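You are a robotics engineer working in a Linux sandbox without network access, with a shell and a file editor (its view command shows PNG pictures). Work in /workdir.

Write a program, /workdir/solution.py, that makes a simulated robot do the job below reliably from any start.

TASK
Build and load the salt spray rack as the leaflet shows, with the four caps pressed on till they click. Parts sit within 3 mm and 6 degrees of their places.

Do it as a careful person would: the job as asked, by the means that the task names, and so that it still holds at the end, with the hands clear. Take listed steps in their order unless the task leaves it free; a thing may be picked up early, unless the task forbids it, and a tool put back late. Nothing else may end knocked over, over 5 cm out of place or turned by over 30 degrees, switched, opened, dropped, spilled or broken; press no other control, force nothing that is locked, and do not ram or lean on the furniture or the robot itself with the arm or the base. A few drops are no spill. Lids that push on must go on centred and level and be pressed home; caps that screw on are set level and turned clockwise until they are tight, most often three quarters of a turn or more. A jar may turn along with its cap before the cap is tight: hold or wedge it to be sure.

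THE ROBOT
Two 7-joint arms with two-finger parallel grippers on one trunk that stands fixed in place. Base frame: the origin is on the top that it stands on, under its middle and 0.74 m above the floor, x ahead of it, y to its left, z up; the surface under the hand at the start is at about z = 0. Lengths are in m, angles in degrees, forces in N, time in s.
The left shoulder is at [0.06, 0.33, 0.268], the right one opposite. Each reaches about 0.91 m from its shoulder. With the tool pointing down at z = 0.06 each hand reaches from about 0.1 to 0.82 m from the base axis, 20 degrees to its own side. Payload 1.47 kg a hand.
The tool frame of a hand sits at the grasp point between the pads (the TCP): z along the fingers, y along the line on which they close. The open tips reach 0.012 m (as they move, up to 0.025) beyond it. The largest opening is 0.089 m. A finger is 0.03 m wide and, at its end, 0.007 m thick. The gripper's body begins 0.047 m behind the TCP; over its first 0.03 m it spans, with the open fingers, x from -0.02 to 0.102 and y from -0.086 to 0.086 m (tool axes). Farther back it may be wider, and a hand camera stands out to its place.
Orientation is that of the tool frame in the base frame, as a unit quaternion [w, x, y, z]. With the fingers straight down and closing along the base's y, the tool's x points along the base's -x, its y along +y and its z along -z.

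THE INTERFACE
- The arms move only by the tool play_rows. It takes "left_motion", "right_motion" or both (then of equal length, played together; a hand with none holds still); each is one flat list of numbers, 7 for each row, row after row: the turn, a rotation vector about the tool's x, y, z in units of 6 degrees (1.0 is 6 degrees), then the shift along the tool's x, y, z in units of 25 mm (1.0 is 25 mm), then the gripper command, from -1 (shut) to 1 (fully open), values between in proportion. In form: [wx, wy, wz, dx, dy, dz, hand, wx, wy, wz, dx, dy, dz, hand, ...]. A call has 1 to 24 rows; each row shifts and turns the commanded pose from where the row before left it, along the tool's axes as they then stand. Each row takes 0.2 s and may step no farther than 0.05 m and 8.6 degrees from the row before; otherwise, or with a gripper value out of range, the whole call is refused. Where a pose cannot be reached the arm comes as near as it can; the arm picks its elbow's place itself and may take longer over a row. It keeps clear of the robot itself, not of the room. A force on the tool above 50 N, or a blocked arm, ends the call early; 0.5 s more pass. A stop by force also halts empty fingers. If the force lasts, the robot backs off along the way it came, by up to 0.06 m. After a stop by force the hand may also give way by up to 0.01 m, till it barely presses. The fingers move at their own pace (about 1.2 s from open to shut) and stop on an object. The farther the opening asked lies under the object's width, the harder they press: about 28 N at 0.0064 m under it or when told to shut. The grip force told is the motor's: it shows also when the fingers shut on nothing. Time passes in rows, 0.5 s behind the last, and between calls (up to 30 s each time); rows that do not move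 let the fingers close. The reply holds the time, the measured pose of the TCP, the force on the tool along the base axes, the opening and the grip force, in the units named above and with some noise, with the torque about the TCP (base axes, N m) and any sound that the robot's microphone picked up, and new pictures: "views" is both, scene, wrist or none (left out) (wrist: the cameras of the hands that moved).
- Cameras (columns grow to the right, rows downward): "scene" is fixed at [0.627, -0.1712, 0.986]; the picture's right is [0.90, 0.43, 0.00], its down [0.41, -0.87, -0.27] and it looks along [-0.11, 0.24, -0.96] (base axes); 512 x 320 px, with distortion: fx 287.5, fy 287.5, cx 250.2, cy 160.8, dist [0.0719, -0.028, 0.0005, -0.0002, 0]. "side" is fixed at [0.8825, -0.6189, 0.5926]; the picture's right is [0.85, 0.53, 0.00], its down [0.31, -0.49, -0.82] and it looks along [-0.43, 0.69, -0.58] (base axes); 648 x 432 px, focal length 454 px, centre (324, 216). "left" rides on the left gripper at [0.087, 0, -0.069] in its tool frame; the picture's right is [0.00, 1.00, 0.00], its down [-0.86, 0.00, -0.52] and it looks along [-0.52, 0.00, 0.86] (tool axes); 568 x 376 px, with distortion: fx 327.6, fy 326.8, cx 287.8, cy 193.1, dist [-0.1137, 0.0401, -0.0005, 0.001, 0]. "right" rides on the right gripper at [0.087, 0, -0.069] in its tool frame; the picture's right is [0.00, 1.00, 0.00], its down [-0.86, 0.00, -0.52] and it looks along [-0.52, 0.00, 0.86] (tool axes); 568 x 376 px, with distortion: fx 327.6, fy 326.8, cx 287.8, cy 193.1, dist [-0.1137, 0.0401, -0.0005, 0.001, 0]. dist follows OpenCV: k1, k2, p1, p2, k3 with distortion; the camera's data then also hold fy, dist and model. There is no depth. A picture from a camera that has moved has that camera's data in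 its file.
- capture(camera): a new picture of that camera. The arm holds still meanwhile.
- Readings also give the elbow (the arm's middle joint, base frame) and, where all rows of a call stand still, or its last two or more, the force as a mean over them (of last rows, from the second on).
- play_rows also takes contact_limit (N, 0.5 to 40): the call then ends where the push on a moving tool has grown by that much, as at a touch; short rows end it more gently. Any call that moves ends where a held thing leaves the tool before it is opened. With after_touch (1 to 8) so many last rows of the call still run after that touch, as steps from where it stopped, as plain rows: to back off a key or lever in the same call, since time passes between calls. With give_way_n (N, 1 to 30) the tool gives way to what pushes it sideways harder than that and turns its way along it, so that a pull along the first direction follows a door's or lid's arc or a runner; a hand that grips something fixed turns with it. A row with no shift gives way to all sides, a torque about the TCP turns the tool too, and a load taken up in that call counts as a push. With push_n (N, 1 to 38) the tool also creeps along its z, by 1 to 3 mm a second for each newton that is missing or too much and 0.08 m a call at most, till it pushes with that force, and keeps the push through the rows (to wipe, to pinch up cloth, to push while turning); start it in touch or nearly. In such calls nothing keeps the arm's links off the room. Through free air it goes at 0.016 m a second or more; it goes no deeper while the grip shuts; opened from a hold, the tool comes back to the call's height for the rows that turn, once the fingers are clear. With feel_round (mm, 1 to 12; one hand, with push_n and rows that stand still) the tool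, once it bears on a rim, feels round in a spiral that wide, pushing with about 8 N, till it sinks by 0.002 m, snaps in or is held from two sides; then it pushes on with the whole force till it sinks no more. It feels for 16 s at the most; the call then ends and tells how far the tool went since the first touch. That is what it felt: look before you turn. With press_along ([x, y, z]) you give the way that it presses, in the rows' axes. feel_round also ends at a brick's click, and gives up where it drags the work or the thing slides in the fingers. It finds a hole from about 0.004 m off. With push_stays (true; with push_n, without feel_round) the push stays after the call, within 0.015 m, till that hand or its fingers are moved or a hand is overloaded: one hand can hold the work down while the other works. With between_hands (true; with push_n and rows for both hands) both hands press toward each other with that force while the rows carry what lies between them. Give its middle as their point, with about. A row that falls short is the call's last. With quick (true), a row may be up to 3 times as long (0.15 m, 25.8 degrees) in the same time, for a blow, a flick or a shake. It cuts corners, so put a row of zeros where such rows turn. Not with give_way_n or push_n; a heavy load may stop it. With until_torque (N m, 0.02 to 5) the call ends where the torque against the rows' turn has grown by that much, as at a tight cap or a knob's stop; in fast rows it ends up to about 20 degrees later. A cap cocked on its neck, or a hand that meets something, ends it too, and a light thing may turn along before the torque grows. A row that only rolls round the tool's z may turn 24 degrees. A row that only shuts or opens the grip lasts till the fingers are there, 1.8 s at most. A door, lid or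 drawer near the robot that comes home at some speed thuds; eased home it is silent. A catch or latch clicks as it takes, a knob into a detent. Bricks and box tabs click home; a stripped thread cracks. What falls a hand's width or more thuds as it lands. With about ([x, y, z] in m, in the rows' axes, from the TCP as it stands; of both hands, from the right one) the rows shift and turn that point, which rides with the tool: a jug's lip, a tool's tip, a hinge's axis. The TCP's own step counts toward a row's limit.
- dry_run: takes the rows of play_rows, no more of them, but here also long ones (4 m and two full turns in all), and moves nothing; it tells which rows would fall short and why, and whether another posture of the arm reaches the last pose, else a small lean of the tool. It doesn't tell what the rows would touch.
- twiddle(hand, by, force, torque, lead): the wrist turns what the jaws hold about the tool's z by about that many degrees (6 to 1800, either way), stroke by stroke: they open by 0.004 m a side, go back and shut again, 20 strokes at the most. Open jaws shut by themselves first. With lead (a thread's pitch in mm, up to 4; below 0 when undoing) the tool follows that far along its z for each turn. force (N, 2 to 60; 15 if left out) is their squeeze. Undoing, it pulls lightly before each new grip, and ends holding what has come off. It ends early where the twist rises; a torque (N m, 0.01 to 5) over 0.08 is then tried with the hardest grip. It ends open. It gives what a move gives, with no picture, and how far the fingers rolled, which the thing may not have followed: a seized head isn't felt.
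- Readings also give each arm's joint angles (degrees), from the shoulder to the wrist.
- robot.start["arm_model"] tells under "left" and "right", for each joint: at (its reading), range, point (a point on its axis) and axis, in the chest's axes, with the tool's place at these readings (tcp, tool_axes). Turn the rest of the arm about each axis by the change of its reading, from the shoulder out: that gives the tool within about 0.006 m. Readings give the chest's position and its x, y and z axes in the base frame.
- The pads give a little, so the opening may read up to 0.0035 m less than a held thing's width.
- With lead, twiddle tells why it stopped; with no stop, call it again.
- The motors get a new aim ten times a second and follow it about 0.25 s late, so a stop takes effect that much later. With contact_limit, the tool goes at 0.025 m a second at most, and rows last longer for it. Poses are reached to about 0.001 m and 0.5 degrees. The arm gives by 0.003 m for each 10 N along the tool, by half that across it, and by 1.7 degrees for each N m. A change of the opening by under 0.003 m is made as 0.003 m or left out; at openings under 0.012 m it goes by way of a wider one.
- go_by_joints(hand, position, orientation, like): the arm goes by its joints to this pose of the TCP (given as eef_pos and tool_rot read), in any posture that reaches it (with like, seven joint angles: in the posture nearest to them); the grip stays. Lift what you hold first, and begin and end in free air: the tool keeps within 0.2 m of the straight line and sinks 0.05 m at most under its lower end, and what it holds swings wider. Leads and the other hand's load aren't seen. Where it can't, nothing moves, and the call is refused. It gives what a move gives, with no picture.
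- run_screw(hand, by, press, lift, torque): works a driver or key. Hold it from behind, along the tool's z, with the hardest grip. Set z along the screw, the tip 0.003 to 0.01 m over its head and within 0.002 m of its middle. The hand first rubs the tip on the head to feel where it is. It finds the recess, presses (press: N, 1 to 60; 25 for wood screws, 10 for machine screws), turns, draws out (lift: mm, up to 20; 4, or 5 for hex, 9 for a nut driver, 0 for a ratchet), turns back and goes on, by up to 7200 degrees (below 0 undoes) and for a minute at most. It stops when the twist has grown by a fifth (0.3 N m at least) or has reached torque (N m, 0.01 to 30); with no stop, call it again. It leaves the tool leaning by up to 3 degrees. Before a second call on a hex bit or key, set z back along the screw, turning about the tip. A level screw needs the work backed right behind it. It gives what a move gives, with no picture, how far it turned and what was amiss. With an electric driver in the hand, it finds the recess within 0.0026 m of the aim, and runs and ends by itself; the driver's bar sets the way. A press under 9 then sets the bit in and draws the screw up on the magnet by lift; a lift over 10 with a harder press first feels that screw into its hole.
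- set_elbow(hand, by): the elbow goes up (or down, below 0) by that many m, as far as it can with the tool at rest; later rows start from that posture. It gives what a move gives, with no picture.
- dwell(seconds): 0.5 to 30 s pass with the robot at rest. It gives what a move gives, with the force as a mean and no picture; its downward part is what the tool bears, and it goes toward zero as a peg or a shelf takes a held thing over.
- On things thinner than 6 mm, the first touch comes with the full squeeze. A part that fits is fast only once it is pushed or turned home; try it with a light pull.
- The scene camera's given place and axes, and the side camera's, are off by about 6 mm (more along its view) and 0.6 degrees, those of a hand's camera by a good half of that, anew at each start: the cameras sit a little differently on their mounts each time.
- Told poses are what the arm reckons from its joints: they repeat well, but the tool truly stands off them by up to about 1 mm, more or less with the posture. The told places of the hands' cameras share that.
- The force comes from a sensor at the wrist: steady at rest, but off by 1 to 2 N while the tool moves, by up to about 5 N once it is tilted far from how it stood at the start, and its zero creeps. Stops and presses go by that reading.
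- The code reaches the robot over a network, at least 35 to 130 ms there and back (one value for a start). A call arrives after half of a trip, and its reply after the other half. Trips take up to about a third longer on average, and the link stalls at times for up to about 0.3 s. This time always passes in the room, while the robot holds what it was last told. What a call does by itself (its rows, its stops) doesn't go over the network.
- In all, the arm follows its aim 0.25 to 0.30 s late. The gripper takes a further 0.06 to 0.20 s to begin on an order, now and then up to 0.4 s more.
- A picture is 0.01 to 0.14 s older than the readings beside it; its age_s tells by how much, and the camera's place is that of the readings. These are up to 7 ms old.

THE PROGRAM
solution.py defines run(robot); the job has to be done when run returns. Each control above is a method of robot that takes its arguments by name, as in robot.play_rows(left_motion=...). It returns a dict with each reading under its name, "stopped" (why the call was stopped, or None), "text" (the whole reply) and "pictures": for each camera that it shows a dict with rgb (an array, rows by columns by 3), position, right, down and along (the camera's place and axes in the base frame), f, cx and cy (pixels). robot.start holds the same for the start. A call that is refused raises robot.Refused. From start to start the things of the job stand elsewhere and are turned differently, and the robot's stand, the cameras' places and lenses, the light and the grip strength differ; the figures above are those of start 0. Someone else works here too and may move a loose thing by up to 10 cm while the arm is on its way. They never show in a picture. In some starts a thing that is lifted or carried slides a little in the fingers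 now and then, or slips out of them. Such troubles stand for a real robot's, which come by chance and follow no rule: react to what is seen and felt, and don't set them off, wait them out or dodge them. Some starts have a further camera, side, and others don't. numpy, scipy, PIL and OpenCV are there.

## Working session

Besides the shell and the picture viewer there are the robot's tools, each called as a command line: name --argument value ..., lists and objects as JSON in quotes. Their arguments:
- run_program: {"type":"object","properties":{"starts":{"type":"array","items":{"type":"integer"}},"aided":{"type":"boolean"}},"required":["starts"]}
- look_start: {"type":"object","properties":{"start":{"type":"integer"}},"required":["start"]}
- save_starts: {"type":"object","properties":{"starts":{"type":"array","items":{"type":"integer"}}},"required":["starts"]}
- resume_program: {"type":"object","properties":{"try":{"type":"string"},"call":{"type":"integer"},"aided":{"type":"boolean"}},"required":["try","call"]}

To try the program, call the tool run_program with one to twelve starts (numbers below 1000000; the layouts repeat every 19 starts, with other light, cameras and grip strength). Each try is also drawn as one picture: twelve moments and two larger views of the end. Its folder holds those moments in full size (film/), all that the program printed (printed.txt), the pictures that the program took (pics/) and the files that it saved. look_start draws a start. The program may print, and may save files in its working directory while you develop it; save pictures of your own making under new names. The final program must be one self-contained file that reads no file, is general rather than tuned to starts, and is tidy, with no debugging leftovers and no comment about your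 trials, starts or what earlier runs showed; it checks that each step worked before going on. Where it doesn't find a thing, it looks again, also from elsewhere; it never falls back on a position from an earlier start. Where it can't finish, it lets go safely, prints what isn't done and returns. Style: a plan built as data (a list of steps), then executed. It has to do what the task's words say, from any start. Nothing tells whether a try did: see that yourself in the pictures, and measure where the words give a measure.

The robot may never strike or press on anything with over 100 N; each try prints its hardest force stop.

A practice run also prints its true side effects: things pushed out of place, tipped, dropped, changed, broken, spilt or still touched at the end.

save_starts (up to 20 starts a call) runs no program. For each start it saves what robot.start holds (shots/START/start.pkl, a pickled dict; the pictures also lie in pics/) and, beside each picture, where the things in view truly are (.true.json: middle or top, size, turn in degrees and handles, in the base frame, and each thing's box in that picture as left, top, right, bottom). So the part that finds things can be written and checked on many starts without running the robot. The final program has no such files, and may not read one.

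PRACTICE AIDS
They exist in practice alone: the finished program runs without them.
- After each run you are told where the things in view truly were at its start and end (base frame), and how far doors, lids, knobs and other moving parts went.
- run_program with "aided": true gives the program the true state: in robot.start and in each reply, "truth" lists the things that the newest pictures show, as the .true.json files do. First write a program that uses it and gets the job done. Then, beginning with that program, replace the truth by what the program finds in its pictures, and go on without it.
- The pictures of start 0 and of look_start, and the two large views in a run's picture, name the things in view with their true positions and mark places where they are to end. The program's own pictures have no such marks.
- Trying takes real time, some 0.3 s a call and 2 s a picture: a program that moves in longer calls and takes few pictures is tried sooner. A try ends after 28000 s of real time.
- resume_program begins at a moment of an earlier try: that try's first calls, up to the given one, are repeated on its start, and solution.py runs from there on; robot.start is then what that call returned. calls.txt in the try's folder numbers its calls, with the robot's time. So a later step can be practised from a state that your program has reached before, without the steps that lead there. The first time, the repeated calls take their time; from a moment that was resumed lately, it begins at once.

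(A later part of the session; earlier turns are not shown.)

```bash
cd /workdir && ls && wc -l src/*.py dev.py && cat build.sh && cat dev.py && cat lg.sh && ls runs
```

```text
build.sh
dev.py
lg.sh
pics
runs
shots
solution.py
src
start0
tmp
  147 src/a_geometry.py
  207 src/b_parts.py
  316 src/c_vision.py
  164 src/d_arm.py
  137 src/e_bench.py
  209 src/f_job.py
  394 src/g_build.py
  137 dev.py
 1711 total
#!/bin/sh
# ./build.sh            dev build into solution.py ;  ./build.sh dev 'PY'  with extra python settings (RESUME, CALL, UNTIL, DROPS)
# ./build.sh final      clean solution.py ;  ./build.sh x  only tmp/sol.py
cd /workdir && cat src/[a-z]_*.py > tmp/sol.py
if [ "$1" = final ]; then cp tmp/sol.py solution.py; elif [ -z "$1" ] || [ "$1" = dev ]; then (cat tmp/sol.py; echo; echo "$2"; cat dev.py) > solution.py; fi


# ---- DEV logging (not part of the final program)
import time as _time, traceback as _tb, json as _json
np.set_printoptions(precision=1, suppress=True, linewidth=250)
_S = {'log': None, 'rd': None, 'calls': 0, 'pics': 0, 'depth': 0, 'events': []}
def _log(*a):
    if _S['log'] is None: _S['log'] = open('log.txt', 'w')
    print(f"{_S['calls']:4d}", ' ' * _S['depth'], *a, file=_S['log'], flush=True)
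def _f(x):
    if isinstance(x, Thing): return f"{x.kind.name}{x.position * 1e3} t{angle(x.axis, Z):.0f} s{x.score:.2f}"
    if isinstance(x, Arm): return x.name
    if isinstance(x, Step): return x.text
    if isinstance(x, Kind): return x.name
    if isinstance(x, np.ndarray) and x.shape == (4, 4): return f"P{x[:3, 3] * 1e3}"
    if isinstance(x, np.ndarray) and x.shape == (3,): return f"{x * 1e3}"
    if isinstance(x, Grasp): return f"{x.role}/{x.lean}"
    if isinstance(x, View): return f"v{x.n}"
    if isinstance(x, (list, tuple)): return '[' + ', '.join(_f(y) for y in x[:5]) + ']' if not (x and isinstance(x[0], (int, float)) and len(x) > 4) else ''
    if isinstance(x, (float, np.floating)): return f"{x:.4g}"
    return '' if callable(x) or x is None else str(x)[:90]
def _wrap(cls, name, after=None):
    orig = getattr(cls, name)
    def w(self, *a, **k):
        _log('>', name, *[_f(x) for x in a]); _S['depth'] += 1
        try:
            r = orig(self, *a, **k)
        except Trouble as e:
            _S['depth'] -= 1
            if not hasattr(e, 'logged'): e.logged = 1; _log('!!', name, e); _S['events'].append(f"{_S['calls']}:{str(e)[:44]}")
            raise
        _S['depth'] -= 1
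        extra = after(self, *a) if after else ''
        if r is not None or extra: _log('<', name, _f(r), extra)
        return r
    setattr(cls, name, w)
for _n in ('survey', 'hunt', 'attempt', 'take', 'set_down', 'hand_over', 'insert', 'press', 'press_home', 'verify', 'inspect', 'mend', 'aim', 'find_rack', 'feel_in', 'lower'): _wrap(Builder, _n)
_wrap(Builder, 'calibrate', lambda s, a, v: f"{a.camera.error[:3] * 1e3} {np.round(np.degrees(a.camera.error[3:]), 2).tolist()} {_f(s.bench.base)}")
_wrap(Builder, 'examine', lambda s, t: _f(t))
def _after(cls, name, fn):
    orig = getattr(cls, name)
    def w(self, *a, **k):
        r = orig(self, *a, **k); m = fn(self, r, *a, **k)
        if m: _log(name, m)
        return r
    setattr(cls, name, w)
_after(Builder, 'find_fixture', lambda s, r, *a: _f(r))
_after(Builder, 'sight', lambda s, r, step, v: f"{step.text} {_f(v)} {_f(r[0])} off {(r[0].position - s.bench.seat(step)[:3, 3]) * 1e3}")
_after(Builder, 'travel', lambda s, r, arm, goal, alone=True: '' if r else f"NO WAY {arm.name} {_f(goal)}")
_after(Builder, 'close_on', lambda s, r, arm, t, g: f"{r} {arm.name} {_f(g)} w{arm.opening * 1e3:.1f} F{arm.read('grasp_force')} off{difference(arm.measured, t.pose @ g.pose)[:3] * 1e3} tw{arm.twist(arm.at):.0f}")
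_after(Bench, 'adopt', lambda s, r, kind, *a: ' | '.join(_f(t) for t in s.loose if t.kind is kind) or kind.name + ' none')
_after(Bench, 'chart_mat', lambda s, r, v: f"{_f(s.mat)} clutter {len(s.clutter)}")
_after(Bench, 'track', lambda s, r, t, v, slack, reaches=0, frame=np.eye(4): f"{t.kind.name} {_f(v)} d{frame[:3, :3].T @ (r.position - t.position) * 1e3} r{np.degrees(frame[:3, :3].T @ t.pose[:3, :3] @ difference(t.pose, r.pose)[3:])} s{r.score:.2f}")
_after(Arm, 'hone', lambda s, r, goal: f"{(s.measured - goal)[:3, 3] * 1e3} {np.degrees(difference(goal, s.measured)[3:])}")
_look = Arm.look
def _look2(self):
    v = _look(self); v.n = _S['calls']; _S['pics'] += 1
    _json.dump({'error': self.camera.error.tolist(), 'gains': self.camera.gains.tolist(), 'mount': self.mount.tolist(), 'opening': self.opening,
                'held': self.held and [self.held.kind.name, self.held.pose.tolist()],
                'things': [[t.kind.name, t.pose.tolist()] for t in _S['b'].bench.things]}, open(f"state_{v.n:03d}.json", 'w'))
    return v
Arm.look = _look2
_init = Builder.__init__
def _init2(self, robot): _init(self, robot); _S['b'] = self
Builder.__init__ = _init2
class _Robot:
    def __init__(self, r): self._r = r; self.start = r.start; self.Refused = r.Refused
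    def __getattr__(self, n):
        def call(**k):
            _S['calls'] += 1
            try: r = getattr(self._r, n)(**k)
            except self.Refused as e: _log('REFUSED', n, e); raise
            h = 'left' if 'left_motion' in k else 'right'
            if n == 'dry_run' and 'fall short' in r['text']: _log('dry', r['text'][:230].replace('\n', ' '))
            if n == 'play_rows' and (r['stopped'] or 'contact_limit' in k or r.get('heard') or np.abs(r[h + '_ft_force']).max() > 6):
                _log('  .', h[0], np.array(r[h + '_eef_pos']) * 1e3, 'F', r[h + '_ft_force'], 'w', r[h + '_opening'], r.get('heard') or '', (r['stopped'] or '')[:50])
            if n == 'set_elbow': _log('set_elbow', k['hand'])
            if 't' in r: _S['t'] = r['t']
            return r
        return call
_run = run
def run(robot):
    t0 = _time.time()
    try: _run(_Robot(robot))
    except Exception: _log(_tb.format_exc()); print(_tb.format_exc()[-600:])
    print(f"calls {_S['calls']} pics {_S['pics']} t {_S.get('t')} real {_time.time() - t0:.0f}", _S['events'][:12])
_after(Builder, 'choose_grasp', lambda s, r, step, t: _S['depth'] > 1 and r and f"{r[0]:.1f} {r[1].name} {_f(r[2])} sh{int(r[2].shallow)} open{r[3] * 1e3:.0f}")
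_after(Bench, 'carry_rack', lambda s, r, m: f"{_f(s.base)} by {(s.base.position - apply(inv(m), s.base.position)) * 1e3} yaw {np.degrees(rotation_vector(s.base.pose))[2]:.2f}")


# ---- saved states, resuming and injected drops
import pickle as _pk
_K = {k.name: k for k in (BASE, LEAFLET, COUPON, POST, RAIL, CAP, BLACK_BOLT, YELLOW_BOLT)}
def _dump(b):
    B = b.bench; T = lambda t: (t.kind.name, t.pose, t.score, bool(t.looks))
    return dict(base=T(B.base), leaflet=T(B.leaflet), loose=[T(t) for t in B.loose], built=[PLAN.index(s) for s in B.built],
                mat=(np.ptp(B.mat.kind.vertices, axis=0)[:2], B.mat.pose), clutter=B.clutter, pressed=[PLAN.index(s) for s in b.pressed],
                arms=[(a.camera.error, a.camera.gains, a.mount, a.shoulder, a.asked) for a in b.arms], active=b.arms.index(b.active))
def _restore(b, d):
    B = b.bench; T = lambda t: Thing(_K[t[0]], t[1], t[2], COUPON.rests[0].looks if t[3] else None)
    B.base, B.leaflet, B.loose, B.clutter = T(d['base']), T(d['leaflet']), [T(t) for t in d['loose']], d['clutter']
    B.built = {PLAN[i]: Thing(PLAN[i].kind, B.seat(PLAN[i])) for i in d['built']}
    B.mat = Thing(MAT, d['mat'][1] @ turn(Z, 90 * (d['mat'][0][0] > d['mat'][0][1]))); b.pressed = {PLAN[i] for i in d['pressed']}
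    for a, s in zip(b.arms, d['arms']): a.camera.error, a.camera.gains, a.mount, a.shoulder, a.asked = s
    b.active = b.arms[d['active']]
_advance = Builder.advance
class _Enough(Exception): pass
def _advance2(self):
    if not any(a.held for a in self.arms): _pk.dump(_dump(self), open(f"b_{_S['calls']:04d}.pkl", 'wb'))
    if len(self.undone) <= globals().get('UNTIL', -1): raise _Enough()
    return _advance(self)
Builder.advance = _advance2
if 'RESUME' in globals():
    def _survey(self, offset): _restore(self, _pk.load(open(RESUME, 'rb')))
    Builder.survey = _survey
    _rinit = _Robot.__init__
    def _rinit2(self, r):
        _rinit(self, r); self.start = {**_pk.load(open('/workdir/shots/0/start.pkl', 'rb')), **{k: v for k, v in r.start.items() if k != 'pictures'}}
        _S['calls'] = CALL
    _Robot.__init__ = _rinit2
# DROPS = {kind name: [(share of the way to the place, ...)]}: the fingers are opened on the way
if 'DROPS' in globals():
    _hover = Builder.hover
    def _hover2(self, arm, step):
        todo = DROPS.get(PLAN.index(step))
        if todo:
            how = todo.pop(0)
            if how is not None:
                share, tilt = how
                up = self.raised(arm, arm.at, 0.135); arm.move(up)
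                goal = up[:3, 3].copy(); goal[:2] += share * (self.bench.seat(step)[:2, 3] - goal[:2])
                arm.move(pose(goal, up[:3, :3]) @ turn(Y, tilt))
                arm.asked = arm.grasp.width + 0.02; _log('INJECTED DROP', _f(arm.load))
                held, arm.held = arm.held, None; arm.play([arm.at]); arm.held = held
                raise Dropped('injected')
        return _hover(self, arm, step)
    Builder.hover = _hover2
#!/bin/sh
# lg.sh RUN FROM TO [maxlines]
d=$(ls -d /workdir/runs/*$1* | tail -1)
awk -v a=$2 -v b=$3 '$1>=a && $1<=b' $d/log.txt | grep -v 'hone\|feel_in\|< take\|> aim\|< aim True\|> verify\|> examine' | sed 's/  */ /g; s/stopped in row [0-9]* ([a-z]* hand): /STOP /' | cut -c1-${5:-135} | head -${4:-100}
002_start3
003_start0
004_start0
005_start1
006_start20
006_start21
006_start23
006_start25
006_start28
006_start31
007_start39
007_start40
007_start41
007_start42
007_start43
007_start45
007_start46
007_start49
007_start51
007_start53
007_start54
007_start55
008_start57
009_start57
009_start58
009_start59
009_start63
010_start60
010_start70
010_start73
010_start78
011_start78
012_start78
013_start73
014_start60
015_start60
```

```bash
cd /workdir && cat src/a_geometry.py src/b_parts.py
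```

```text
"""Builds and loads the salt spray rack with two arms and their hand cameras.

PLAN lists the leaflet's steps. For each of them the part is found, taken,
stood upright if need be, put in and checked. Lengths are in m, angles in
degrees, and a pose is a 4 x 4 matrix in the robot's base frame.
"""
from collections import Counter
from contextlib import suppress
from dataclasses import dataclass, field, replace
from itertools import combinations, compress, groupby, islice, product

import cv2
import numpy as np
from numpy.linalg import inv, norm
from scipy.spatial import cKDTree
from scipy.spatial.distance import cdist
from scipy.spatial.transform import Rotation

# ------------------------------------------------------------------ geometry

X, Y, Z = np.eye(3)


def pose(position=(0, 0, 0), rotation=np.eye(3)):
    result = np.eye(4)
    result[:3, :3], result[:3, 3] = rotation, position
    return result


def shift(x=0.0, y=0.0, z=0.0):
    return pose((x, y, z))


def turn(axis, degrees):
    return pose(rotation=Rotation.from_rotvec(np.radians(degrees) * axis).as_matrix())


def apply(transform, points):
    return points @ transform[:3, :3].T + transform[:3, 3]


def unit(vector):
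    return vector / np.maximum(norm(vector, axis=-1, keepdims=True), 1e-12)


def angle(a, b):
    return np.degrees(np.arccos(np.clip(unit(a) @ unit(b), -1, 1)))


def rotation_vector(transform):
    return Rotation.from_matrix(transform[:3, :3]).as_rotvec()


def nudged(transform, step):
    """The pose moved by a shift and a rotation vector, both in its own axes."""
    return transform @ pose(step[:3], Rotation.from_rotvec(step[3:]).as_matrix())


def difference(a, b):
    """The step that nudges pose a into pose b."""
    relative = inv(a) @ b
    return np.r_[relative[:3, 3], rotation_vector(relative)]


def swing(a, b):
    """The least rotation that brings direction a onto direction b."""
    return turn(unit(np.cross(a, b)), angle(a, b))


def levelled(transform, height):
    """The pose set upright at a height, with its heading kept."""
    return pose((*transform[:2, 3], height), (swing(transform[:3, 2], Z) @ transform)[:3, :3])


def ramp(value, low, high):
    return np.clip((value - low) / (high - low), 0, 1)


class Prism:
    """A convex solid between two heights, with a polygon for its section."""

    def __init__(self, corners, bottom, top):
        self.corners, self.bottom, self.top = np.array(corners, float), bottom, top
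        self.vertices = np.array([(*c, z) for z in {bottom, top} for c in self.corners])
        along = unit(np.roll(self.corners, -1, 0) - self.corners)
        self.normals = np.c_[along[:, 1], -along[:, 0]]
        self.offsets = (self.normals * self.corners).sum(1)

    def distance(self, points):
        """How far points lie outside it; below zero inside."""
        across = (points[:, :2] @ self.normals.T - self.offsets).max(1)
        upright = np.maximum(self.bottom - points[:, 2], points[:, 2] - self.top)
        outside = np.hypot(np.maximum(across, 0), np.maximum(upright, 0))
        return outside + np.minimum(np.maximum(across, upright), 0)

    def probes(self, grow):
        """A few points on each face of the solid, once it is grown or shrunk by that much."""
        middle = np.r_[self.corners.mean(0), (self.bottom + self.top) / 2]
        half = np.maximum(np.ptp(self.vertices, axis=0) / 2 + grow, 0)
        if len(self.corners) == 4:
            faces = [np.roll((side, a, b), axis) for axis in range(3)
                     for side, a, b in product((-1, 1), (-0.6, 0, 0.6), (-0.5, 0.5))]
        else:
            ring = rod(2, 0, 0, sides=8).corners
            faces = [(*c, z) for c in ring for z in (-0.6, 0, 0.6)] + [(*c / 2, z) for c in ring[::2] for z in (-1, 1)]
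        return middle + half * faces


def block(x0, x1, y0, y1, bottom, top):
    return Prism([(x0, y0), (x1, y0), (x1, y1), (x0, y1)], bottom, top)


def slab(width, length, bottom, top):
    return block(-width / 2, width / 2, -length / 2, length / 2, bottom, top)


def rod(diameter, bottom, top, sides=24, at=(0, 0)):
    round_about = np.arange(sides) * 2 * np.pi / sides
    return Prism(diameter / 2 * np.c_[np.cos(round_about), np.sin(round_about)] + at, bottom, top)


def distance(solids, points):
    return np.min([solid.distance(points) for solid in solids], axis=0)


def vertices_of(solids):
    return np.vstack([solid.vertices for solid in solids])


def skin(solids, spacing=0.004):
    """Points strewn evenly over the solids' surface."""
    vertices = vertices_of(solids)
    low, size = vertices.min(0) - 0.001, np.ptp(vertices, axis=0) + 0.002
    points = low + size * (np.arange(40000)[:, None] * (0.819173, 0.671044, 0.549700) % 1)
    on_surface = abs(distance(solids, points)) < 0.001
    area = on_surface.mean() * size.prod() / 0.002
    return points[on_surface][:int(np.clip(area / spacing ** 2, 200, 2500))]


def lattice(area, step, height):
    """Points in rows and columns between two corners."""
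    return np.stack(np.meshgrid(*(np.arange(a, b, step) for a, b in zip(*area)), [height]), -1)[:, :, 0]


def around(point, reach):
    return point[:2] - reach, point[:2] + reach


# ---------------------------------------------------------------------- hand

HAND = [block(-0.022, 0.024, -0.053, 0.053, -0.085, -0.047), block(-0.040, 0.040, -0.053, 0.053, -0.160, -0.085),
        block(-0.058, 0, -0.018, 0.018, -0.122, -0.082), block(0, 0.113, -0.017, 0.017, -0.125, -0.066),
        rod(0.100, -0.300, -0.160, sides=8)]
WIDEST = 0.0888


def finger_reach(opening):
    """How far the finger tips stand beyond the TCP."""
    return np.interp(opening, (0.022, 0.033, 0.045, 0.060, WIDEST), (0.0247, 0.0242, 0.0235, 0.0222, 0.012))


def fingers(opening):
    """Both fingers with their knuckles, as solids in the tool frame."""
    tip, inner = finger_reach(opening), opening / 2
    spans = [(0.015, inner + 0.008, tip - 0.006, tip), (0.015, inner + 0.016, tip - 0.055, tip - 0.006),
             (0.019, 0.054 + 0.8 * inner, -0.075, tip - 0.055)]
    return [block(-half, half, *sorted((side * inner, side * outer)), low, high)
            for half, outer, low, high in spans for side in (-1, 1)]


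@dataclass(eq=False)
class Grasp:
    """A hold on a part: "top" can build it in, "foot" leaves the top to the other hand, "spare" only shifts it."""
    role: str
    pose: np.ndarray        # of the tool, in the part's frame
    width: float
    lean: float
    shallow: bool


def grasps(role, touch, approach, closing, width, period, depths, aside=(0, 0, 0)):
    """The holds around a point, for each turn of the part, each lean of the hand and each depth of the tips past it."""
    holds = []
    for spin, flip, lean, depth in product(range(0, 360, period), (0,) if approach[2] else (0, 180), (0, -12, 12, -24, 24), depths):
        axes = pose(rotation=np.c_[np.cross(closing, approach), closing, approach]) @ turn(Z, flip)
        tool = pose(touch) @ axes @ turn(Y, lean) @ pose(aside @ axes[:3, :3]) @ shift(z=depth - finger_reach(width))
        holds.append(Grasp(role, turn(Z, spin) @ tool, width, lean, depth < depths[0]))
    return holds


# --------------------------------------------------------------------- parts

MAT_TOP = 0.010
BASE_MIDDLE = MAT_TOP + 0.012
POST_HOLES = [(x, y) for x in (-0.045, 0.045) for y in (-0.095, 0.095)]
ON_ITS_SIDE = turn(Y, 90)
UPSIDE_DOWN = turn(X, 180)

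# Mixes of red, green and blue that are higher inside an outline than outside.
ANY, LIGHT, DARK, STEELY = (0, 0, 0), (0.4, 0.3, 0.3), (-0.4, -0.3, -0.3), (0, 0, 1)
BLUE, NOT_BLUE, ORANGE, YELLOW, GREEN = (-1, 0, 1), (1, 0, -1), (1, -1, 0), (0, 1, -1), (-1, 1, 0)


class Rest:
    """A way to lie or stand: the pose over the support, the range of its turns and what shows of it."""

    def __init__(self, where, period, colour, solids, grid=0.003, looks=None):
        self.pose, self.period, self.colour, self.grid, self.looks = where, period, colour, grid, looks
        self.inside = apply(where, np.vstack([solid.probes(-0.8 * grid) for solid in solids]))
        beside = np.vstack([solid.probes(1.3 * grid) for solid in solids])
        self.outside = apply(where, beside[distance(solids, beside) > grid / 2])


@dataclass(eq=False)
class Kind:
    """A sort of thing, in a frame at its middle whose z is up once it is built in."""
    name: str
    tint: tuple
    solids: list
    rests: list = field(default_factory=list)
    marks: list = field(default_factory=list)      # flat shapes on its top, each with its tint
    grasps: list = field(default_factory=list)
    period: int = 180                              # a turn about z after which it fits again
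    depth: float = 0.0                             # how far it sinks from the first touch to its seat
    socket: object = None                          # the kind of what takes it, in the same frame

    def __post_init__(self):
        self.skin = skin(self.solids)
        self.vertices = vertices_of(self.solids)


@dataclass(eq=False)
class Thing:
    kind: Kind
    pose: np.ndarray
    score: float = 0.0
    looks: Kind = None      # what shows of it, if that is more than its own shape

    @property
    def position(self):
        return self.pose[:3, 3]

    @property
    def axis(self):
        return self.pose[:3, 2]

    @property
    def foot(self):
        return apply(self.pose, self.kind.vertices)[:, 2].min()

    def distance(self, points):
        return distance(self.kind.solids, apply(inv(self.pose), points))

    def overlaps(self, other):
        return other.distance(apply(self.pose, self.kind.skin[:200] * 0.8)).min() < -0.001


def base_kind():
    plate, slot = slab(0.130, 0.240, -0.012, 0.012), slab(0.016, 0.062, 0.012, 0.026)
    marks = [(rod(0.0125, 0.012, 0.012, at=at), DARK) for at in POST_HOLES]
    return Kind("base", ANY, [plate, slot], [Rest(shift(z=0.012), 180, "grey", [plate], 0.008)], marks)


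def leaflet_kind():
    rest = Rest(shift(z=0.132) @ turn(Y, -29.5), 40, "paper", [slab(0.004, 0.420, -0.150, 0)], 0.012)
    return Kind("leaflet", LIGHT, [slab(0.004, 0.420, -0.150, 0.150)], [rest])


def coupon_kind():
    """Its faces mirror what is around, so a standing one is known by its bright top edge and by its holder."""
    solids, edge = [slab(0.003, 0.050, -0.035, 0.035)], slab(0.003, 0.050, 0.035, 0.035)
    rim, slit = slab(0.016, 0.062, -0.021, -0.021), slab(0.0045, 0.052, -0.021, -0.021)
    slot = Kind("slot", LIGHT, [slab(0.016, 0.062, -0.035, -0.021)], marks=[(slit, DARK)])
    in_holder = Kind("coupon in its holder", ANY, [slab(0.003, 0.050, -0.021, 0.035), rim], marks=[(edge, STEELY)])
    rests = [Rest(shift(z=0.035), 180, "streak", [edge], 0.002, in_holder),
             Rest(shift(z=0.0015) @ ON_ITS_SIDE, 180, "grey", solids, 0.004)]
    holds = grasps("top", 0.020 * Z, -Z, X, 0.003, 180, [0.010]) + grasps("foot", -0.012 * Z, X, Y, 0.050, 180, [0.001])
    return Kind("coupon", ANY, solids, rests, [(edge, STEELY)], holds, 180, 0.014, slot)


def post_kind():
    solids = [rod(0.012, -0.048, -0.034), rod(0.022, -0.034, 0.026), rod(0.012, 0.026, 0.048)]
    rests = [Rest(shift(z=0.048), 0, "white", solids), Rest(shift(z=0.011) @ ON_ITS_SIDE, 360, "white", solids)]
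    holds = grasps("top", 0.015 * Z, -Z, Y, 0.022, 15, [0.010]) + grasps("foot", -0.018 * Z, X, Y, 0.022, 15, [0.006, 0.0005])
    hole = Kind("hole", DARK, [rod(0.0125, -0.034, -0.034)])
    return Kind("post", ANY, solids, rests, [(rod(0.012, 0.048, 0.048), LIGHT)], holds, 15, 0.014, hole)


def rail_kind():
    solids = [slab(0.034, 0.230, -0.005, 0.005)]
    holes = [(rod(size, 0.005, 0.005, at=(0, side * y)), NOT_BLUE)
             for size, y in ((0.013, 0.095), (0.0175, 0.045)) for side in (-1, 1)]
    rests = [Rest(where, 180, "blue", solids, 0.005) for where in (shift(z=0.013), shift(z=0.005), shift(z=0.017) @ ON_ITS_SIDE)]
    holds = grasps("top", 0 * Z, -Z, X, 0.034, 180, [0.004, 0.001]) + grasps("foot", 0.04 * Y, X, Z, 0.010, 180, [0.008])
    ends = [(0, -0.095), (0, 0.095)]
    posts = Kind("posts", ANY, [rod(*size, at=at) for at in ends for size in ((0.022, -0.065, -0.005), (0.012, -0.005, 0.017))],
                 marks=[(rod(0.012, 0.017, 0.017, at=at), LIGHT) for at in ends])
    return Kind("rail", BLUE, solids, rests, holes, holds, 180, 0.022, posts)


def cap_kind():
    solids = [rod(0.021, -0.0085, 0.0035), rod(0.022, 0.0035, 0.0085)]
    rests = [Rest(shift(z=0.0085), 0, "orange", solids), Rest(shift(z=0.011) @ ON_ITS_SIDE, 180, "orange", solids)]
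    holds = [*grasps("top", 0.0055 * Z, -Z, Y, 0.022, 15, [0.0065, 0.003]),
             *grasps("foot", -0.0055 * Z, Z, Y, 0.021, 15, [0.003]),
             *grasps("foot", -0.0055 * Z, X, Y, 0.021, 15, [0.007, 0.004], aside=-0.0115 * Z),
             *grasps("spare", 0 * Z, X, Z, 0.017, 30, [0.005, -0.001])]
    peg = Kind("peg", NOT_BLUE, [rod(0.012, -0.0085, 0.0035)], marks=[(rod(0.012, 0.0035, 0.0035), LIGHT)])
    return Kind("cap", ORANGE, solids, rests, [], holds, 15, 0.012, peg)


def bolt_kind(colour, tint):
    solids = [rod(0.016, -0.030, 0.020), rod(0.0277, 0.020, 0.030, sides=6)]
    rests = [Rest(shift(z=0.030), 60, colour, solids), Rest(shift(z=0.030) @ UPSIDE_DOWN, 60, colour, solids),
             Rest(shift(z=0.0102) @ turn(Y, 85) @ turn(Z, 30), 360, colour, solids)]
    holds = [*grasps("top", 0.025 * Z, -Z, Y, 0.024, 60, [0.007]),
             *grasps("foot", -0.015 * Z, Z, Y, 0.016, 30, [0.010]),
             *grasps("foot", -0.007 * Z, X, Y, 0.016, 15, [0.005, 0.003]),
             *grasps("spare", 0 * Z, X, Z, 0.060, 30, [0.004, -0.002])]
    hole = Kind("hole", NOT_BLUE, [rod(0.0175, 0.020, 0.020)])
    return Kind(colour + " bolt", tint, solids, rests, [], holds, 60, 0.050, hole)


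BASE, LEAFLET, COUPON, POST, RAIL, CAP = base_kind(), leaflet_kind(), coupon_kind(), post_kind(), rail_kind(), cap_kind()
BLACK_BOLT, YELLOW_BOLT = bolt_kind("black", DARK), bolt_kind("yellow", YELLOW)
MAT = Kind("board", GREEN, [slab(0.290, 0.720, 0, MAT_TOP)])


# ---------------------------------------------------------------------- plan

@dataclass(frozen=True)
class Step:
    """A part and the place of its middle, measured from the middle of the base's top."""
    text: str
    kind: Kind
    place: tuple


def where_on_rack(x, y):
    return f"{'near' if x < 0 else 'far'} {'right' if y < 0 else 'left'}"


PLAN = [
    Step("coupon into the slot", COUPON, (0, 0, 0.035)),
    *(Step(f"{where_on_rack(x, y)} post into the base", POST, (x, y, 0.034)) for x, y in POST_HOLES),
    Step("near rail onto its posts", RAIL, (-0.045, 0, 0.065)),
    Step("far rail onto its posts", RAIL, (0.045, 0, 0.065)),
    *(Step(f"{where_on_rack(x, y)} cap pressed on", CAP, (x, y, 0.0785)) for x, y in POST_HOLES),
    Step("black bolt into the near rail", BLACK_BOLT, (-0.045, -0.045, 0.050)),
    Step("yellow bolt into the near rail", YELLOW_BOLT, (-0.045, 0.045, 0.050)),
    Step("yellow bolt into the far rail", YELLOW_BOLT, (0.045, -0.045, 0.050)),
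    Step("black bolt into the far rail", BLACK_BOLT, (0.045, 0.045, 0.050)),
]
```

```bash
cd /workdir && cat src/c_vision.py
```

```text
# -------------------------------------------------------------------- vision

def camera_pose(picture):
    return pose(picture["position"], np.array([picture[axis] for axis in ("right", "down", "along")]).T)


class Camera:
    """What is known about a hand camera beyond what the robot tells."""

    def __init__(self):
        self.error = np.zeros(6)
        self.gains = np.ones(3, np.float32)


class View:
    """One picture of a hand camera."""

    def __init__(self, picture, camera, mount, opening):
        self.camera, self.lens = camera, picture
        self.told = camera_pose(picture)
        self.tool = self.told @ inv(mount)
        self.raw = cv2.GaussianBlur(np.asarray(picture["rgb"], np.float32), (0, 0), 0.7)
        self.say = 1 - 0.85 * ramp(self.raw.max(2), 243, 251)      # glare tells little about a colour
        self.update()
        self.cover = np.ones(self.raw.shape[:2], np.float32)
        self.cover[3:-3, 3:-3] = -1
        for solid in fingers(opening):
            self.paint(apply(self.tool, solid.vertices), 1)
        self.bare = self.cover.copy()

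    def update(self):
        self.place()
        self.rgb = self.raw * self.camera.gains
        self.maps = {}

    def place(self):
        self.pose = nudged(self.told, self.camera.error)
        self.inverse = inv(self.pose)

    def flatten(self, points):
        """Points as tangents off the camera's axis, with their depths."""
        local = apply(self.inverse.astype(points.dtype), points)
        depth = np.maximum(local[..., 2], 0.005)
        return local[..., :2] / depth[..., None], depth

    def pixels(self, flat):
        k1, k2, p1, p2, _ = map(float, self.lens["dist"])
        x, y = flat[..., 0], flat[..., 1]
        r2 = np.minimum(x * x + y * y, 2)
        radial = 1 + (k1 + k2 * r2) * r2
        u = x * radial + 2 * p1 * x * y + p2 * (r2 + 2 * x * x)
        v = y * radial + 2 * p2 * x * y + p1 * (r2 + 2 * y * y)
        return np.stack([self.lens["f"] * u + self.lens["cx"], self.lens["fy"] * v + self.lens["cy"]], -1)

    def project(self, points):
        return self.pixels(self.flatten(points)[0])

    def paint(self, corners, height):
        """Notes that all below that height is hidden where the picture shows this solid."""
        if len(corners) == 8:
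            corners = np.vstack([np.linspace(a, b, 8) for a, b in combinations(corners, 2)])
        hull = cv2.convexHull(np.int32(np.clip(self.project(corners), -2000, 2000)))
        cv2.fillConvexPoly(self.cover, hull, height)
        cv2.polylines(self.cover, [hull], True, height, 5)

    def allow_for(self, things):
        """From now on, leaves out what these things may hide."""
        solids = [apply(thing.pose, solid.vertices) for thing in things for solid in thing.kind.solids]
        self.cover = np.full_like(self.bare, -1)
        for corners in sorted(solids, key=lambda corners: corners[:, 2].max()):
            self.paint(corners, corners[:, 2].max() - 0.002)
        self.cover = np.maximum(self.cover, self.bare)

    def lookup(self, image, pixels):
        column = np.clip(pixels[..., 0] + 0.5, 0, image.shape[1] - 1).astype(int)
        row = np.clip(pixels[..., 1] + 0.5, 0, image.shape[0] - 1).astype(int)
        return image[row, column]

    def sees(self, points):
        return self.lookup(self.cover, self.project(points)) < points[..., 2]

    def likeness(self, colour):
        """For each pixel, from 0 to 1, how well it has that colour."""
        if colour not in self.maps:
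            self.maps[colour] = colour_map(self.rgb, colour)
        return self.maps[colour]


def colour_map(rgb, colour):
    red, green, blue = cv2.split(rgb)
    level = np.maximum(np.maximum(red, green), blue) + 10
    redness, yellowness = (red - green) / level, (green - blue) / level
    neutral = ramp(redness, -0.07, -0.03) * ramp(redness, 0.15, 0.10) * ramp(yellowness, -0.14, -0.08)
    maps = {
        "blue": lambda: ramp(redness + yellowness, -0.14, -0.26),
        "orange": lambda: ramp(redness, 0.24, 0.32),
        "yellow": lambda: ramp(yellowness - 0.6 * np.maximum(redness, 0), 0.13, 0.20),
        "green": lambda: ramp(redness, -0.03, -0.06) * ramp(yellowness, 0.02, 0.05) * ramp(yellowness, 0.2, 0.16),
        "grey": lambda: ramp(abs(redness + yellowness), 0.16, 0.11) * ramp(yellowness - redness, 0.13, 0.08),
        "white": lambda: neutral * ramp(level, 90, 120) * (0.4 + 0.6 * ramp(yellowness + level / 5000, 0.04, 0.06)),
        "paper": lambda: cv2.morphologyEx(cv2.medianBlur(ramp(maps["white"](), 0.5, 0.8), 5), cv2.MORPH_CLOSE, np.ones((41, 41))),
        "black": lambda: np.maximum(neutral * ramp(level, 130, 90), ramp(level, 60, 45)),
        "streak": lambda: ramp(cv2.morphologyEx(blue, cv2.MORPH_TOPHAT, np.ones((11, 11))), 8, 26)}
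    return maps[colour]()


def agreement(colour, views, points, unseen=0.3):
    """How well, from 0 to 1, the views agree that a point has that colour."""
    points = np.float32(points)
    votes, voters = np.full(points.shape[:-1], 0.6 * unseen, np.float32), np.full(points.shape[:-1], 0.6, np.float32)
    for view in views:
        pixels = view.project(points)
        say = (view.lookup(view.cover, pixels) < points[..., 2]) * view.lookup(view.say, pixels)
        votes += say * view.lookup(view.likeness(colour), pixels)
        voters += say
    return votes / voters


def guesses(rest, views, spots):
    """Poses, each with a rough score, in which a thing may rest this way on one of the spots."""
    middle = rest.inside.mean(0)
    size = norm((rest.inside - middle)[:, :2], axis=1).max()
    ring = rod(2 * size + 0.015, *[rest.inside[:, 2].max()] * 2, sides=8).vertices
    here = agreement(rest.colour, views, spots + middle)
    spots, here = spots[here > 0.42], here[here > 0.42]
    contrast = here - agreement(rest.colour, views, spots[:, None] + ring).mean(1)
    spots = spots[np.argsort(-contrast)[:min((contrast > 0.15).sum(), 1500)]]
    for yaw in np.arange(-rest.period / 2, rest.period / 2 + 0.1, np.clip(np.degrees(1.5 * rest.grid / size), 4, 15)):
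        turned = turn(Z, yaw)
        likely = spots[agreement(rest.colour, views, spots[:, None] + apply(turned, rest.inside[::7])).mean(1) > 0.42]
        inside, outside = (agreement(rest.colour, views, likely[:, None] + apply(turned, probes)).mean(1)
                           for probes in (rest.inside, rest.outside))
        for score, spot in zip(inside - outside, likely):
            if score > 0.12:
                yield score, pose(spot) @ turned @ rest.pose


def search(kind, views, ground, count):
    """The likeliest sites of such things, each with the best guesses for the ways to rest there."""
    for _, rests in groupby(kind.rests, lambda rest: rest.colour):
        ranked = sorted(((score, where, rest) for rest in rests
                         for score, where in guesses(rest, views, ground(rest.grid))), key=lambda guess: -guess[0])
        for _ in range(count):
            if not ranked:
                break
            best, first, rest = ranked[0]
            skins = np.vstack([apply(guess[1], kind.skin[:12]) for guess in ranked])
            same = Thing(kind, first).distance(skins).reshape(-1, 12).mean(1) < 2.5 * rest.grid
            ways = {}
            for score, where, rest in compress(ranked, same):
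                if score > 0.7 * best and len(ways) < 8:
                    ways.setdefault((rest, round(where[2, 3], 3), round(angle(where[:3, 2], first[:3, 2]) / 60)), (rest, where))
            yield list(ways.values())
            ranked = list(compress(ranked, ~same))


def outline(thing, view, marks=True):
    """Points in sight on a thing's outline and around its marks, with their outward normals and tints."""
    kind, focal = thing.looks or thing.kind, view.lens["f"]
    facing = (view.pose[:3, 3] - thing.position) @ thing.axis > 0
    shapes = [(solid, kind.tint) for solid in kind.solids] + (kind.marks if marks and facing else [])
    hulls, loops, result = [], [], []
    for solid, _ in shapes:
        vertices = apply(thing.pose, solid.vertices)
        flat = view.flatten(vertices)[0] * focal
        order = cv2.convexHull(np.float32(flat), returnPoints=False).ravel()
        after = np.roll(order, -1)
        lengths = norm(flat[after] - flat[order], axis=1)
        normals = unit(flat[after] - flat[order])[:, ::-1] * (1, -1)
        ends = np.cumsum(lengths)
        count = int(np.clip(ends[-1] / 2.5, 12, 100))
        stations = (np.arange(count) + 0.5) * ends[-1] / count
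        side = np.searchsorted(ends, stations)
        share = ((ends[side] - stations) / lengths[side])[:, None]
        hulls.append((normals, (normals * flat[order]).sum(1)))
        loops.append((vertices[order[side]] * share + vertices[after[side]] * (1 - share), normals[side]))
    for index, (points, normals) in enumerate(loops):
        keep = view.sees(points)
        if index < len(kind.solids):
            flat = view.flatten(points)[0] * focal
            for sides, offsets in hulls[:index] + hulls[index + 1:]:
                keep &= (flat @ sides.T - offsets).max(1) > 1
        result.append((points[keep], normals[keep], np.tile(shapes[index][1], (keep.sum(), 1))))
    return [np.vstack(column) for column in zip(*result)]


def find_edges(thing, view, reach):
    """For the outline's points: how many pixels outward the picture has the edge, and how clear that is."""
    points, normals, tints = outline(thing, view)
    if not len(points):
        return points, normals, np.zeros(0), np.zeros(0)
    steps = np.arange(-reach - 1, reach + 1.01, 0.5)
    across = view.flatten(points)[0][:, None] + normals[:, None] * steps[:, None] / view.lens["f"]
    profile = cv2.remap(view.rgb, np.float32(view.pixels(across)), None, cv2.INTER_CUBIC)
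    slope = profile[:, :-2] - profile[:, 2:]
    strength = np.where(tints.any(1)[:, None], (slope * tints[:, None]).sum(2), norm(slope, axis=2) / np.sqrt(3))
    steps, rows = steps[2:-2], np.arange(len(points))
    before, here, after = strength[:, :-2], strength[:, 1:-1], strength[:, 2:]
    peaks = here * (here >= before) * (here > after) * np.exp(-(steps / reach) ** 2)
    best = peaks.argmax(1)
    before, here, after = before[rows, best], here[rows, best], after[rows, best]
    offsets = steps[best] + 0.25 * (after - before) / np.maximum(2 * here - before - after, 1e-6)
    clarity = ramp(here, 2, 8) * (peaks[rows, best] > 0)
    return points, normals, np.where(clarity > 0, offsets, 0), clarity


def sensitivity(frame, points, gradient):
    """How the offsets change as the points are carried along by a nudge of a frame."""
    return np.c_[gradient @ frame[:3, :3], np.cross(points - frame[:3, 3], gradient) @ frame[:3, :3]]


def stiffness(thing, slack, frame=np.eye(4)):
    """The weight of a thing's former pose, from its slack in mm and degrees along a frame's axes."""
    into = np.kron(np.eye(2), frame[:3, :3].T @ thing.pose[:3, :3])
    return into.T @ np.diag((np.array(slack) * np.repeat((0.001, np.pi / 180), 3)) ** -2.0) @ into


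def fit(things, views, slacks, reaches=(5, 4, 3, 2, 2, 2), frame=np.eye(4), camera=None):
    """Draws the things' outlines onto the edges in the views; with a camera, also finds how that sits."""
    former = [(thing.pose, stiffness(thing, slack, frame)) for thing, slack in zip(things, np.reshape(slacks, (-1, 6)))]
    size = 6 * len(things) + 6
    for reach in reaches:
        matrix, pull = np.zeros((size, size)), np.zeros(size)
        matrix[-6:, -6:] = np.diag(np.repeat((0.004, 0.008), 3) ** -2.0)
        if camera:
            pull[-6:] = -matrix[-6:, -6:] @ camera.error
        for index, (thing, (start, weight)) in enumerate(zip(things, former)):
            own = slice(6 * index, 6 * index + 6)
            matrix[own, own] += weight
            pull[own] -= weight @ difference(start, thing.pose)
            matched = total = 0
            for view in views:
                points, normals, offsets, clarity = find_edges(thing, view, reach)
                flat, depth = view.flatten(points)
                gradient = np.c_[normals, -(normals * flat).sum(1)] @ view.pose[:3, :3].T
                gradient *= view.lens["f"] / depth[:, None]
                rows = np.zeros((len(points), size))
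                rows[:, own] = sensitivity(thing.pose, points, gradient)
                if view.camera is camera:
                    rows[:, -6:] = -sensitivity(view.pose, points, gradient)
                trust = 0.5 * clarity / (1 + (offsets / (0.4 * reach)) ** 2)
                matrix += rows.T @ (rows * trust[:, None])
                pull += rows.T @ (trust * offsets)
                matched += (clarity * (abs(offsets) < 1.2)).sum()
                total += len(points)
            thing.score = matched / max(total, 20)
        step = np.linalg.solve(matrix, pull).reshape(-1, 6)
        for thing, own in zip(things, step):
            thing.pose = nudged(thing.pose, own)
        if camera:
            camera.error += step[-1]
            for view in views:
                view.place()


def spill(thing, colour, views):
    """How much of what lies just outside a thing's outline has that colour too."""
    samples = [0]
    for view in views:
        points, normals, _ = outline(thing, view, marks=False)
        beyond = view.pixels(view.flatten(points)[0] + 4 * normals / view.lens["f"])
        samples += list(view.lookup(view.likeness(colour), beyond))
    return np.mean(samples)


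RESTING = (5, 5, 1, 0.5, 0.5, 15)
LOOSE = (5, 5, 5, 10, 10, 15)


def settle(kind, rest, where, views, slack):
    """A guess drawn onto the pictures, scored by its edges and by its colour."""
    thing = Thing(kind, where, looks=rest.looks)
    views = [view for view in views if view.sees(apply(where, kind.skin[:50])).any()]
    fit([thing], views, slack, np.linspace(2000 * rest.grid, 2, 7))
    inside = agreement(rest.colour, views, apply(thing.pose @ inv(rest.pose), rest.inside)).mean()
    thing.score *= ramp(inside - spill(thing, rest.colour, views), 0.1, 0.5) * (1 if len(views) > 1 else 0.5)
    return thing


def detect(kind, views, ground, count):
    """All that looks like this kind of thing on some ground, the best likeness first."""
    found = []
    for ways in search(kind, views, ground, count):
        fits = [(settle(kind, rest, where, views, RESTING), rest) for rest, where in ways]
        thing, rest = max(fits, key=lambda pair: pair[0].score)
        leaning = settle(kind, rest, thing.pose, views, LOOSE)
        found.append(leaning if leaning.score > thing.score + 0.1 else thing)
    distinct = []
    for thing in sorted(found, key=lambda thing: -thing.score):
        if all(other.distance(apply(thing.pose, kind.skin[:200])).min() > -0.001 for other in distinct):
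            distinct.append(thing)
    return distinct


def slid(thing, views):
    """The best fit of a thing within a few mm along its length, where a single fit may catch on a wrong end."""
    lengthwise = np.eye(3)[np.ptp(thing.kind.vertices, axis=0).argmax() if abs(thing.axis[2]) < 0.5 else 1]
    tries = [Thing(thing.kind, thing.pose @ pose(by * lengthwise), looks=thing.looks) for by in (0, -0.003, 0.003, -0.006, 0.006)]
    for seen in tries:
        fit([seen], views, RESTING, (4, 3, 2, 2))
    best = max(tries, key=lambda seen: seen.score)
    return replace(best, score=thing.score) if best.score > tries[0].score + 0.02 else thing


def mouth_side(cap, views):
    """Above zero if the views show a cap's dark mouth at its -z end, below zero if at the other."""
    verdict = 0
    for view, side in product(views, (-1, 1)):
        middle, rim = (apply(cap.pose, rod(size, *[0.0085 * side] * 2, sides=12).vertices) for size in (0.005, 0.017))
        facing = side * cap.axis @ unit(view.pose[:3, 3] - middle[0])
        if facing > 0.25 and view.sees(middle).all():
            dark, bright = (np.median(view.lookup(view.rgb[..., 0], view.project(ring))) for ring in (middle, rim))
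            verdict -= side * facing ** 2 * np.clip(0.85 - dark / bright, -0.15, 0.15)
    return verdict
```

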